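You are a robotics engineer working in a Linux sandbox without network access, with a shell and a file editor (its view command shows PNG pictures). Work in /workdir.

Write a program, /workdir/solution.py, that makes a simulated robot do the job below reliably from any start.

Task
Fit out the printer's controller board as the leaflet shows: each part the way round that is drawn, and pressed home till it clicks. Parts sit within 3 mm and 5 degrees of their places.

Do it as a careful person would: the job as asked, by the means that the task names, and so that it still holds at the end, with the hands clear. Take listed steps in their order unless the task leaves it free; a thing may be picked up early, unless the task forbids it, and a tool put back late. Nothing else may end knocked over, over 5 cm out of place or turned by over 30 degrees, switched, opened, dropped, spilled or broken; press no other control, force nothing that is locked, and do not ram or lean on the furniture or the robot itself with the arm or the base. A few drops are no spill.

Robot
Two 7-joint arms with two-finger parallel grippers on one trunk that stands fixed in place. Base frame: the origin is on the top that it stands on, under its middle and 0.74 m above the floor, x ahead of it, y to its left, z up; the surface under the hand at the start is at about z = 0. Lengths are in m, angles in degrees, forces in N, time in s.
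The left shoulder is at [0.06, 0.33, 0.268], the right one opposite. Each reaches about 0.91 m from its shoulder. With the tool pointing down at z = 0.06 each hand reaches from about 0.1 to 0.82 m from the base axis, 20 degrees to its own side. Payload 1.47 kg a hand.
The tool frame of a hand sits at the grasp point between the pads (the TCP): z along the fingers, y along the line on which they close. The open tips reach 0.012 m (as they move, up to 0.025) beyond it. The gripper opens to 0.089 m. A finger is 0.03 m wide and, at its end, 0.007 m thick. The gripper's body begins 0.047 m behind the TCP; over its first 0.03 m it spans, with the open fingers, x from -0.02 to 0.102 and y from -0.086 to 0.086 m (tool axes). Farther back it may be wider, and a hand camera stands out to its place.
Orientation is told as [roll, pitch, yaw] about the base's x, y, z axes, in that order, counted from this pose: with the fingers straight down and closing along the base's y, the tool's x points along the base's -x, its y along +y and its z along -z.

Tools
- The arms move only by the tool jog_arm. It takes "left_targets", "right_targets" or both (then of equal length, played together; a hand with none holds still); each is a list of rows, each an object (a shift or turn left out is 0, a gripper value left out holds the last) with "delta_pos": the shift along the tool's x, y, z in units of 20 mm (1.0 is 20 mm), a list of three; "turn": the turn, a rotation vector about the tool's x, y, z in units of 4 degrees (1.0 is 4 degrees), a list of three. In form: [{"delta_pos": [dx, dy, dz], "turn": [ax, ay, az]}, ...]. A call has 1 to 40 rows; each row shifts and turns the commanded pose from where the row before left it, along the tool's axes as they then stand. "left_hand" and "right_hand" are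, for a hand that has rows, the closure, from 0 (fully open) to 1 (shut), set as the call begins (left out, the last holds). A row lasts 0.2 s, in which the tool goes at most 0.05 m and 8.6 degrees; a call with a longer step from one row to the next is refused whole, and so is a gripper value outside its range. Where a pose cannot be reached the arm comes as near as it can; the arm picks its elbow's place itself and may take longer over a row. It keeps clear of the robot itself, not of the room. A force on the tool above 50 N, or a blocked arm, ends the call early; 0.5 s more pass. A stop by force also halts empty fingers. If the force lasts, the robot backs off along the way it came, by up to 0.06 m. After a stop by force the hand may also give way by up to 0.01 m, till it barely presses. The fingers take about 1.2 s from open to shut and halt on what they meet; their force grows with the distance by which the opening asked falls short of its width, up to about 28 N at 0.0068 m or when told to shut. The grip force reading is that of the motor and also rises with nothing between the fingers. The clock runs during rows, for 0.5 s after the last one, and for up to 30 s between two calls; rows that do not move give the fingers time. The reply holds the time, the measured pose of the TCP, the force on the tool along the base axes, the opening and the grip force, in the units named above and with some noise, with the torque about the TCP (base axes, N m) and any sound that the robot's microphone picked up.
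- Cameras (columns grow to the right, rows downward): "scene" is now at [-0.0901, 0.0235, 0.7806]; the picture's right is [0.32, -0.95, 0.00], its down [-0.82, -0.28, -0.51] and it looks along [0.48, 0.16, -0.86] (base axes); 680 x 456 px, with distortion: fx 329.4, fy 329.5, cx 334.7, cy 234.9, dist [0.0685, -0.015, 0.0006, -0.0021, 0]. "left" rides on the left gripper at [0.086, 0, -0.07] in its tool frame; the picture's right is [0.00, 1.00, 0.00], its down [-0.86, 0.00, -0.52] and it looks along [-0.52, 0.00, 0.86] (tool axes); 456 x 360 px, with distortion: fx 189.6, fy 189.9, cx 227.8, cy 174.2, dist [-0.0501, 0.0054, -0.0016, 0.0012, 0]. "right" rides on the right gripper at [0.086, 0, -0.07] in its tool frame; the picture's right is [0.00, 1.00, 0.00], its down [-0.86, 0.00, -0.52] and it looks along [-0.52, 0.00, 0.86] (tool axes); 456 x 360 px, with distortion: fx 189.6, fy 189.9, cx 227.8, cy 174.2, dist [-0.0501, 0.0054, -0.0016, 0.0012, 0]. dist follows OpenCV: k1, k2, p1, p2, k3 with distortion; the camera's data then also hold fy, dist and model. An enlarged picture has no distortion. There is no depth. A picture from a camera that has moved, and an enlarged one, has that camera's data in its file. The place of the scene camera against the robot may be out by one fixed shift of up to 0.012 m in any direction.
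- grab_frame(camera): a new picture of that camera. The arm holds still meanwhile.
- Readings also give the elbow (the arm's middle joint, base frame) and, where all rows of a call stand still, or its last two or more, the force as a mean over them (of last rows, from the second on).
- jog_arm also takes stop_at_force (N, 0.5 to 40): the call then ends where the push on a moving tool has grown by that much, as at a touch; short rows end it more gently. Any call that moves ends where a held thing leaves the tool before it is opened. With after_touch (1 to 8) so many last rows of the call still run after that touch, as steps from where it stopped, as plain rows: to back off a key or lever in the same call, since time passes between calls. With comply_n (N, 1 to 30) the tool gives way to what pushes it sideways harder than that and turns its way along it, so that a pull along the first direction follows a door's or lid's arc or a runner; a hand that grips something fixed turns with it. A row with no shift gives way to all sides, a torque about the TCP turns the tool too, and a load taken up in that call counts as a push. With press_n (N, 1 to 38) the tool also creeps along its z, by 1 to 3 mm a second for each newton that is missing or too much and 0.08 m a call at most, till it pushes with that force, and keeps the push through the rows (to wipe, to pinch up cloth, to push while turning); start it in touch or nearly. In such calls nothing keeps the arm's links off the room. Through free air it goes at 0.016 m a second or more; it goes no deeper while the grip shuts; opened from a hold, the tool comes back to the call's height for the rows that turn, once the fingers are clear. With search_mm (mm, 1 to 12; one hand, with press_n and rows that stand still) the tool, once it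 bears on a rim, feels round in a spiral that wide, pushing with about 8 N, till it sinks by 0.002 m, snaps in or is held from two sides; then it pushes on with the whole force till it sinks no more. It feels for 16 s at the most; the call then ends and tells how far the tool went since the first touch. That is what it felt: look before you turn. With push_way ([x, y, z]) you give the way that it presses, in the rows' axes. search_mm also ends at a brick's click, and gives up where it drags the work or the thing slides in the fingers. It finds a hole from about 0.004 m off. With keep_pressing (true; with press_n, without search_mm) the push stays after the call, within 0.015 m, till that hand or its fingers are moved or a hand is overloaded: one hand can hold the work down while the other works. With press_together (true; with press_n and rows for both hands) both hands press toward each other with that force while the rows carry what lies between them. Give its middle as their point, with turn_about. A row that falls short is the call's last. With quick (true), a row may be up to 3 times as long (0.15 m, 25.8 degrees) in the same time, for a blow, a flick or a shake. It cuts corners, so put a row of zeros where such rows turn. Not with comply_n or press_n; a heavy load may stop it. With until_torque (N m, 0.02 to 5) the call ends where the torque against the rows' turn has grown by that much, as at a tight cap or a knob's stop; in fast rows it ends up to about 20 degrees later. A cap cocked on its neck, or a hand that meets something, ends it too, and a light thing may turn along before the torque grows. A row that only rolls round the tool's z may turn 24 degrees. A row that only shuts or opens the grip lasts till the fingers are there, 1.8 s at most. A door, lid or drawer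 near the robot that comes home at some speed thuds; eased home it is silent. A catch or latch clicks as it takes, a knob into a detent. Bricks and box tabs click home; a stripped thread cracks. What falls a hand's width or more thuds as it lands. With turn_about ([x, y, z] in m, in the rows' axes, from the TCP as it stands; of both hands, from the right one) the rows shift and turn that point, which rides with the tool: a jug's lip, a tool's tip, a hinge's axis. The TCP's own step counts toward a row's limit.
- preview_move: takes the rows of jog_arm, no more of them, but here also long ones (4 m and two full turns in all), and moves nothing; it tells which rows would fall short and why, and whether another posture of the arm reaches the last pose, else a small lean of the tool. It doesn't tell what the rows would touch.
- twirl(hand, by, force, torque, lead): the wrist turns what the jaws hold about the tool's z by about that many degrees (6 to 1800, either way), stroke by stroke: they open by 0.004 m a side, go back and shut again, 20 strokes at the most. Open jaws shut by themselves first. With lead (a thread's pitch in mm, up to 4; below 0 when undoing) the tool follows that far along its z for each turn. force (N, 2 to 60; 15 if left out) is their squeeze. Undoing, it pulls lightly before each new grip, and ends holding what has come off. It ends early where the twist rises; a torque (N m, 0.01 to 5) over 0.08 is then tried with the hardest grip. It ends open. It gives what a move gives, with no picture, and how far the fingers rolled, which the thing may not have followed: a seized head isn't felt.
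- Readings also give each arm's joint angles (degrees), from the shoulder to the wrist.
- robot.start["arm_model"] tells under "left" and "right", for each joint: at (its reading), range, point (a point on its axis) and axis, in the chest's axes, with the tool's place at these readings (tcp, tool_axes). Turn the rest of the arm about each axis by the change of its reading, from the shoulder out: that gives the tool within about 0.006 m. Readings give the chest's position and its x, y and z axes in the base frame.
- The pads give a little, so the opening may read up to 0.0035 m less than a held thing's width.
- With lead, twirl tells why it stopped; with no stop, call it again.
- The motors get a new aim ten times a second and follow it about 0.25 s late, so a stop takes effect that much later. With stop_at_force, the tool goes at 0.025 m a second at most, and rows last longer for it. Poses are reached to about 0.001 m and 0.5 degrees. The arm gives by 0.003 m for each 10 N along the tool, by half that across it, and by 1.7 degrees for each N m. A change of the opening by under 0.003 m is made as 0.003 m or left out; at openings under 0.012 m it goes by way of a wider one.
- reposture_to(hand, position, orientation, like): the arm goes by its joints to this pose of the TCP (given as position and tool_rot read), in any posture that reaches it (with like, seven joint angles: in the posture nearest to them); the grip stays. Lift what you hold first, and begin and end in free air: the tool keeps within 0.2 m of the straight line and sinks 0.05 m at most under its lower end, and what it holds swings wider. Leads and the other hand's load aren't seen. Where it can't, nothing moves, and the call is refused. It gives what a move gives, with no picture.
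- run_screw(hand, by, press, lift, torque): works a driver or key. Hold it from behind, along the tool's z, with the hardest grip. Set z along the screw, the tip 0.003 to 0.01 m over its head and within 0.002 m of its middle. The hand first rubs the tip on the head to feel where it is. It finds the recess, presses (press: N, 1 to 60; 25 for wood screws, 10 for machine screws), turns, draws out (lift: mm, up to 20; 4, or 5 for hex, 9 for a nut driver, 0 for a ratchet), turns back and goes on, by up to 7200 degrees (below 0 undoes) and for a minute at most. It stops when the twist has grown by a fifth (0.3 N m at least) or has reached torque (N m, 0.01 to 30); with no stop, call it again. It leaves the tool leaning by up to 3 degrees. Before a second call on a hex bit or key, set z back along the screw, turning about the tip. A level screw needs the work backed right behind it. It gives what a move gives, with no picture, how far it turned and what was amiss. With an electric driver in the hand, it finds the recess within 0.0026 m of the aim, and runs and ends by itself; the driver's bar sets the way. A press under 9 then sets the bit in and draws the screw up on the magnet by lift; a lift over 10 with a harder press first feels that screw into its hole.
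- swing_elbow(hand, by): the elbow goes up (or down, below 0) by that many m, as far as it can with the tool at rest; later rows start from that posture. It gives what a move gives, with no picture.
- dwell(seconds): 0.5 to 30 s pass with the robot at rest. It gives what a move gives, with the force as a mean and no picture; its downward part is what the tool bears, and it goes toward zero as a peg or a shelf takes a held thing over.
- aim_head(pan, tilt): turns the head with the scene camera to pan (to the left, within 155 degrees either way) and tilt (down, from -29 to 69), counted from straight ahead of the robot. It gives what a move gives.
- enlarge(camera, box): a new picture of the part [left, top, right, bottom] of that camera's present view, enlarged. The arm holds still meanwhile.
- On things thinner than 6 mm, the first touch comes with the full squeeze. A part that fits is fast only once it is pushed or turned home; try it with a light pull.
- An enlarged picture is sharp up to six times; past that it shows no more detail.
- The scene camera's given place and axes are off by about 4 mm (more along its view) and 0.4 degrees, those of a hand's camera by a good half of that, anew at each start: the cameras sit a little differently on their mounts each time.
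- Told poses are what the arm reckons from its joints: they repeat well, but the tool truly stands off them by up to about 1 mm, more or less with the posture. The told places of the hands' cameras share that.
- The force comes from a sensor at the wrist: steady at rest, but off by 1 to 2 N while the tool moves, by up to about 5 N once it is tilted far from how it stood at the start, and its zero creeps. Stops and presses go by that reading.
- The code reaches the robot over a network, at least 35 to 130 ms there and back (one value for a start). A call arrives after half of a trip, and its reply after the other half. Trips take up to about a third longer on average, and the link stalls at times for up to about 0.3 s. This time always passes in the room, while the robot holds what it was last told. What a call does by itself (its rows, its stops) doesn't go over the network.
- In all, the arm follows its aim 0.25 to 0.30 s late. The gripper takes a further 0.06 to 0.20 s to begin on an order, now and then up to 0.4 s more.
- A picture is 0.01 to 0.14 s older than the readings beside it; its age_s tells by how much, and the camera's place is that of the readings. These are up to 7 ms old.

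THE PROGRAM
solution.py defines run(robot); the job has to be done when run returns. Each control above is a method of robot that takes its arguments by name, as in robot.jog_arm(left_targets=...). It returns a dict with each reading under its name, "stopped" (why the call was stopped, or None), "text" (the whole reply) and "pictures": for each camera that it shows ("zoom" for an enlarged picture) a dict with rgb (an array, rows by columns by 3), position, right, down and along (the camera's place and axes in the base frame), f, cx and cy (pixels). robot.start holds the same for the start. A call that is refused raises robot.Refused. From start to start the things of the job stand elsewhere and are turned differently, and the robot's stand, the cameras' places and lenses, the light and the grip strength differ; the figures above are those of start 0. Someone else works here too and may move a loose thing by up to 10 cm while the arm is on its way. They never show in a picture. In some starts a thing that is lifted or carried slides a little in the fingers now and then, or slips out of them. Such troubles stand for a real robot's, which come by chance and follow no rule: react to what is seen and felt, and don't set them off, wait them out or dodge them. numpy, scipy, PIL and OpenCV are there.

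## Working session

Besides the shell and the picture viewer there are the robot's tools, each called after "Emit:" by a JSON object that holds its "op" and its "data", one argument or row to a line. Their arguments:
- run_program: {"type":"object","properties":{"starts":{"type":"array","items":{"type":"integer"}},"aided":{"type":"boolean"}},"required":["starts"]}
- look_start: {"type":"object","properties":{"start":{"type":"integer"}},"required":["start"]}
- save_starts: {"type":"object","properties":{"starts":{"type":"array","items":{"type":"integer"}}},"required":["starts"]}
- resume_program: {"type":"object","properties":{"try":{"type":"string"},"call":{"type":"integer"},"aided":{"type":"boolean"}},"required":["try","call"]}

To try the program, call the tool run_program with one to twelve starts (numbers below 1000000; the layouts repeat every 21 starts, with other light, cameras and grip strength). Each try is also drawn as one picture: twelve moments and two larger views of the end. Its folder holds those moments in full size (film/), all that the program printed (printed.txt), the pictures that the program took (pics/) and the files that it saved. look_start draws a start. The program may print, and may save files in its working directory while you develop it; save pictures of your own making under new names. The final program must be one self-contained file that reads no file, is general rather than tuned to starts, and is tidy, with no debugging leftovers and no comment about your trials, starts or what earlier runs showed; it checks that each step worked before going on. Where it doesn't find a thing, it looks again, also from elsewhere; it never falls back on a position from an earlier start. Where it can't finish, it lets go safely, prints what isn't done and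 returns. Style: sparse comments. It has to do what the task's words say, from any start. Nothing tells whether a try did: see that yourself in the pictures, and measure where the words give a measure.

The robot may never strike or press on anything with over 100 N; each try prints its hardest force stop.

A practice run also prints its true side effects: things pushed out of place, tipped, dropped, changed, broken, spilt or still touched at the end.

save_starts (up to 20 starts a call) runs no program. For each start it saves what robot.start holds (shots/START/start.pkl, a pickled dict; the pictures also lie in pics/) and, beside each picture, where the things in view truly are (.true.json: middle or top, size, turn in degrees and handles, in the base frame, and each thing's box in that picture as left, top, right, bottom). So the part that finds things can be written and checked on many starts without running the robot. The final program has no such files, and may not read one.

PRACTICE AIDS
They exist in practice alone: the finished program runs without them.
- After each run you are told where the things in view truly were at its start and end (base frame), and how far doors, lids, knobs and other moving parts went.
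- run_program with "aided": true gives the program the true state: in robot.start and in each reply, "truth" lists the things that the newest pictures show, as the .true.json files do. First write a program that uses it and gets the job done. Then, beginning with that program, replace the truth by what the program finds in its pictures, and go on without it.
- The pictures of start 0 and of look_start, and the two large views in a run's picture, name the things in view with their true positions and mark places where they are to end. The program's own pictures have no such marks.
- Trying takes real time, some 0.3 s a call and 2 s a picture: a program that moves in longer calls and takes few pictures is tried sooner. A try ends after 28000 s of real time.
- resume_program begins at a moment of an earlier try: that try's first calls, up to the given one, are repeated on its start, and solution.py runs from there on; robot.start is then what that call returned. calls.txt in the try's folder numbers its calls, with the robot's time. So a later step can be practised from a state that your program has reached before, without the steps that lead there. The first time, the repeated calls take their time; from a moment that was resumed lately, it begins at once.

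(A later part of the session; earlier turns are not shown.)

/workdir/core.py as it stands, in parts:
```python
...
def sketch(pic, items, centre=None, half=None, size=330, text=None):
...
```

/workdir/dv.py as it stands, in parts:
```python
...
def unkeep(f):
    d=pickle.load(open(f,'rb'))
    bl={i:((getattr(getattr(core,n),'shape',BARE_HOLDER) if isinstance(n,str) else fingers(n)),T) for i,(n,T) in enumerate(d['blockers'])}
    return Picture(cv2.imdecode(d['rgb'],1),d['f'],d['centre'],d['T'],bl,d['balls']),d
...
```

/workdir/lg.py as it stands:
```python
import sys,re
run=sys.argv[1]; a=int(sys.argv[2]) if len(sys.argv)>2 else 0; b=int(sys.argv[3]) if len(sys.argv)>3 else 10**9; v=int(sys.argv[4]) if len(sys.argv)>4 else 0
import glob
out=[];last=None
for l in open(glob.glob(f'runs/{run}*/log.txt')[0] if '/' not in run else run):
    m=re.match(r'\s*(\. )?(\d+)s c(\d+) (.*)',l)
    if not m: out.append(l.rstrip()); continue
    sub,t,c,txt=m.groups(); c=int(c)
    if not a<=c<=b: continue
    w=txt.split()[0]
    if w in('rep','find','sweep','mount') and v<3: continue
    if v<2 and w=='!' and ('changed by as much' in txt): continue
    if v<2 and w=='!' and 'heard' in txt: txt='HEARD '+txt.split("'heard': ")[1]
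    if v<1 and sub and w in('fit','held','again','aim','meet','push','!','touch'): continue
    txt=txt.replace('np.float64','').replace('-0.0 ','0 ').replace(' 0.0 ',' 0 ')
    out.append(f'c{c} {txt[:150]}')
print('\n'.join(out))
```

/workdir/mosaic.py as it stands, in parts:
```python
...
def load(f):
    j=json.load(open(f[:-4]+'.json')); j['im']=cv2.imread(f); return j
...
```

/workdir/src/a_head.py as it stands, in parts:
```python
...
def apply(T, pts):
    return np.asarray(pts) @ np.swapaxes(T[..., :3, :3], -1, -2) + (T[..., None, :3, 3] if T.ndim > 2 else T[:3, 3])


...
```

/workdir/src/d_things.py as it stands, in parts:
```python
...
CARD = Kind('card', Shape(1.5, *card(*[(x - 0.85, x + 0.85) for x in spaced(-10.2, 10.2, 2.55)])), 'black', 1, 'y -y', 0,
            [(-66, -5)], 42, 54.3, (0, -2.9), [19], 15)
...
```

Emit:
{"op": "run_program", "data": {
  "starts": [5,10,19,14],
  "aided": true
}}

```text
start 5: the program ran to its end; ended at 642 s after 399 calls; force stops 0; side effects: none; picture: runs/031_start5/film.png
truly, at the start (base frame, m): controller board middle [0.283, 0.252, 0.044], turned -117.0 degrees; pillar middle [0.291, -0.067, 0.018], turned -98.0 degrees; pillar middle [0.071, 0.064, 0.018], turned -170.0 degrees; yellow relay middle [0.395, 0.054, 0.008], turned -40.0 degrees; motor driver middle [0.657, 0.472, 0.008], turned 166.0 degrees; motor driver middle [0.478, 0.294, 0.008], turned 0.0 degrees; wide terminal middle [0.324, 0.52, 0.007], turned 34.0 degrees; motor driver middle [0.452, 0.39, 0.008], turned -8.0 degrees; motor driver middle [0.683, 0.425, 0.008], turned -104.0 degrees; blue fuse middle [0.456, 0.218, 0.002], turned -43.0 degrees; blue fuse middle [0.534, 0.244, 0.002], turned 170.0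 degrees; radio module middle [0.443, 0.17, 0.008], turned 48.0 degrees; motor driver middle [0.374, 0.125, 0.008], turned -132.0 degrees; narrow terminal middle [0.07, 0.168, 0.007], turned -85.0 degrees; narrow terminal middle [0.146, 0.102, 0.007], turned -113.0 degrees; memory card middle [0.188, -0.046, 0.02], turned -127.0 degrees
truly, at the end (base frame, m): controller board middle [0.283, 0.252, 0.044], turned -117.0 degrees; pillar middle [0.291, -0.067, 0.018], turned -98.0 degrees; pillar middle [0.071, 0.064, 0.018], turned -170.0 degrees; yellow relay middle [0.395, 0.054, 0.008], turned -40.0 degrees; motor driver middle [0.657, 0.472, 0.008], turned 166.0 degrees; motor driver middle [0.478, 0.294, 0.008], turned 0.0 degrees; wide terminal middle [0.324, 0.52, 0.007], turned 34.0 degrees; motor driver middle [0.452, 0.39, 0.008], turned -8.0 degrees; motor driver middle [0.683, 0.425, 0.008], turned -104.0 degrees; blue fuse middle [0.456, 0.218, 0.002], turned -43.0 degrees; blue fuse middle [0.534, 0.244, 0.002], turned 170.0 degrees; radio module middle [0.443, 0.17, 0.008], turned 48.0 degrees; motor driver middle [0.374, 0.125, 0.008], turned -132.0 degrees; narrow terminal middle [0.07, 0.168, 0.007], turned -85.0 degrees; narrow terminal middle [0.146, 0.102, 0.007], turned -113.0 degrees; memory card middle [0.309, 0.313, 0.058], turned -117.0 degrees

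start 10: the program ran to its end; ended at 385 s after 223 calls; force stops 0; side effects: none; picture: runs/031_start10/film.png
truly, at the start (base frame, m): controller board middle [0.41, 0.296, 0.044], turned -139.0 degrees; pillar middle [0.258, 0.359, 0.018], turned 73.0 degrees; pillar middle [0.624, 0.363, 0.018], turned 17.0 degrees; yellow relay middle [0.397, 0.008, 0.008], turned 140.0 degrees; motor driver middle [0.245, 0.463, 0.008], turned -167.0 degrees; motor driver middle [0.529, 0.463, 0.008], turned -180.0 degrees; wide terminal middle [0.651, 0.281, 0.007], turned 106.0 degrees; motor driver middle [0.379, 0.115, 0.008], turned 161.0 degrees; motor driver middle [0.486, 0.184, 0.008], turned -106.0 degrees; blue fuse middle [0.452, -0.082, 0.002], turned 160.0 degrees; blue fuse middle [0.297, -0.067, 0.002], turned 131.0 degrees; radio module middle [0.273, 0.22, 0.008], turned -76.0 degrees; motor driver middle [0.555, 0.415, 0.008], turned -155.0 degrees; narrow terminal middle [0.335, 0.016, 0.007], turned -8.0 degrees; narrow terminal middle [0.438, 0.162, 0.007], turned 124.0 degrees; memory card middle [0.223, 0.041, 0.02], turned -144.0 degrees
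truly, at the end (base frame, m): controller board middle [0.41, 0.296, 0.044], turned -139.0 degrees; pillar middle [0.258, 0.359, 0.018], turned 73.0 degrees; pillar middle [0.624, 0.363, 0.018], turned 17.0 degrees; yellow relay middle [0.397, 0.008, 0.008], turned 140.0 degrees; motor driver middle [0.245, 0.463, 0.008], turned -167.0 degrees; motor driver middle [0.529, 0.463, 0.008], turned -180.0 degrees; wide terminal middle [0.651, 0.281, 0.007], turned 106.0 degrees; motor driver middle [0.379, 0.115, 0.008], turned 161.0 degrees; motor driver middle [0.486, 0.184, 0.008], turned -106.0 degrees; blue fuse middle [0.452, -0.082, 0.002], turned 160.0 degrees; blue fuse middle [0.297, -0.067, 0.002], turned 131.0 degrees; radio module middle [0.273, 0.22, 0.008], turned -76.0 degrees; motor driver middle [0.555, 0.415, 0.008], turned -155.0 degrees; narrow terminal middle [0.335, 0.016, 0.007], turned -8.0 degrees; narrow terminal middle [0.438, 0.162, 0.007], turned 124.0 degrees; memory card middle [0.457, 0.343, 0.059], turned -138.0 degrees

start 19: the program ran to its end; ended at 584 s after 283 calls; force stops 0; side effects: none; picture: runs/031_start19/film.png
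truly, at the start (base frame, m): controller board middle [0.402, 0.296, 0.044], turned -135.0 degrees; pillar middle [0.216, 0.165, 0.018], turned -7.0 degrees; pillar middle [0.483, 0.206, 0.018], turned -165.0 degrees; yellow relay middle [0.218, 0.268, 0.008], turned -43.0 degrees; motor driver middle [0.773, 0.389, 0.008], turned 9.0 degrees; motor driver middle [0.281, 0.344, 0.008], turned 143.0 degrees; wide terminal middle [0.58, 0.234, 0.007], turned -48.0 degrees; motor driver middle [0.562, 0.422, 0.008], turned 165.0 degrees; motor driver middle [0.303, 0.473, 0.008], turned -141.0 degrees; blue fuse middle [0.339, -0.042, 0.002], turned -2.0 degrees; blue fuse middle [0.16, 0.013, 0.002], turned -169.0 degrees; radio module middle [0.279, 0.14, 0.008], turned 109.0 degrees; motor driver middle [0.616, 0.43, 0.008], turned 148.0 degrees; narrow terminal middle [0.183, 0.09, 0.007], turned -148.0 degrees; narrow terminal middle [0.29, -0.067, 0.007], turned 141.0 degrees; memory card middle [0.323, -0.004, 0.02], turned -136.0 degrees
truly, at the end (base frame, m): controller board middle [0.402, 0.296, 0.044], turned -135.0 degrees; pillar middle [0.216, 0.165, 0.018], turned -7.0 degrees; pillar middle [0.483, 0.206, 0.018], turned -165.0 degrees; yellow relay middle [0.218, 0.268, 0.008], turned -43.0 degrees; motor driver middle [0.773, 0.389, 0.008], turned 9.0 degrees; motor driver middle [0.281, 0.344, 0.008], turned 143.0 degrees; wide terminal middle [0.58, 0.234, 0.007], turned -48.0 degrees; motor driver middle [0.562, 0.422, 0.008], turned 165.0 degrees; motor driver middle [0.303, 0.473, 0.008], turned -141.0 degrees; blue fuse middle [0.339, -0.042, 0.002], turned -2.0 degrees; blue fuse middle [0.16, 0.013, 0.002], turned -169.0 degrees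; radio module middle [0.279, 0.14, 0.008], turned 109.0 degrees; motor driver middle [0.616, 0.43, 0.008], turned 148.0 degrees; narrow terminal middle [0.183, 0.09, 0.007], turned -148.0 degrees; narrow terminal middle [0.29, -0.067, 0.007], turned 141.0 degrees; memory card middle [0.446, 0.346, 0.058], turned -135.0 degrees

start 14: the program ran to its end; ended at 274 s after 144 calls; force stops 0; side effects: none; picture: runs/031_start14/film.png
truly, at the start (base frame, m): controller board middle [0.278, 0.19, 0.044], turned -135.0 degrees; pillar middle [0.074, 0.045, 0.018], turned 156.0 degrees; pillar middle [-0.007, 0.1, 0.018], turned 136.0 degrees; yellow relay middle [0.106, 0.1, 0.008], turned 115.0 degrees; motor driver middle [0.316, 0.377, 0.008], turned 86.0 degrees; motor driver middle [0.497, 0.423, 0.008], turned -14.0 degrees; wide terminal middle [0.413, 0.159, 0.007], turned -103.0 degrees; motor driver middle [0.381, 0.3, 0.008], turned -30.0 degrees; motor driver middle [0.51, 0.342, 0.008], turned 109.0 degrees; blue fuse middle [0.501, 0.152, 0.002], turned -126.0 degrees; blue fuse middle [0.275, 0.047, 0.002], turned 168.0 degrees; radio module middle [0.268, -0.067, 0.008], turned -105.0 degrees; motor driver middle [0.233, 0.344, 0.008], turned 134.0 degrees; narrow terminal middle [0.164, -0.174, 0.007], turned 57.0 degrees; narrow terminal middle [0.326, -0.029, 0.007], turned -172.0 degrees; memory card middle [0.135, -0.016, 0.02], turned -132.0 degrees
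truly, at the end (base frame, m): controller board middle [0.278, 0.19, 0.044], turned -135.0 degrees; pillar middle [0.074, 0.045, 0.018], turned 156.0 degrees; pillar middle [-0.007, 0.1, 0.018], turned 136.0 degrees; yellow relay middle [0.106, 0.1, 0.008], turned 115.0 degrees; motor driver middle [0.316, 0.377, 0.008], turned 86.0 degrees; motor driver middle [0.497, 0.423, 0.008], turned -14.0 degrees; wide terminal middle [0.413, 0.159, 0.007], turned -103.0 degrees; motor driver middle [0.381, 0.3, 0.008], turned -30.0 degrees; motor driver middle [0.51, 0.342, 0.008], turned 109.0 degrees; blue fuse middle [0.501, 0.152, 0.002], turned -126.0 degrees; blue fuse middle [0.275, 0.047, 0.002], turned 168.0 degrees; radio module middle [0.268, -0.067, 0.008], turned -105.0 degrees; motor driver middle [0.233, 0.344, 0.008], turned 134.0 degrees; narrow terminal middle [0.164, -0.174, 0.007], turned 57.0 degrees; narrow terminal middle [0.326, -0.029, 0.007], turned -172.0 degrees; memory card middle [0.322, 0.239, 0.058], turned -134.0 degrees
```

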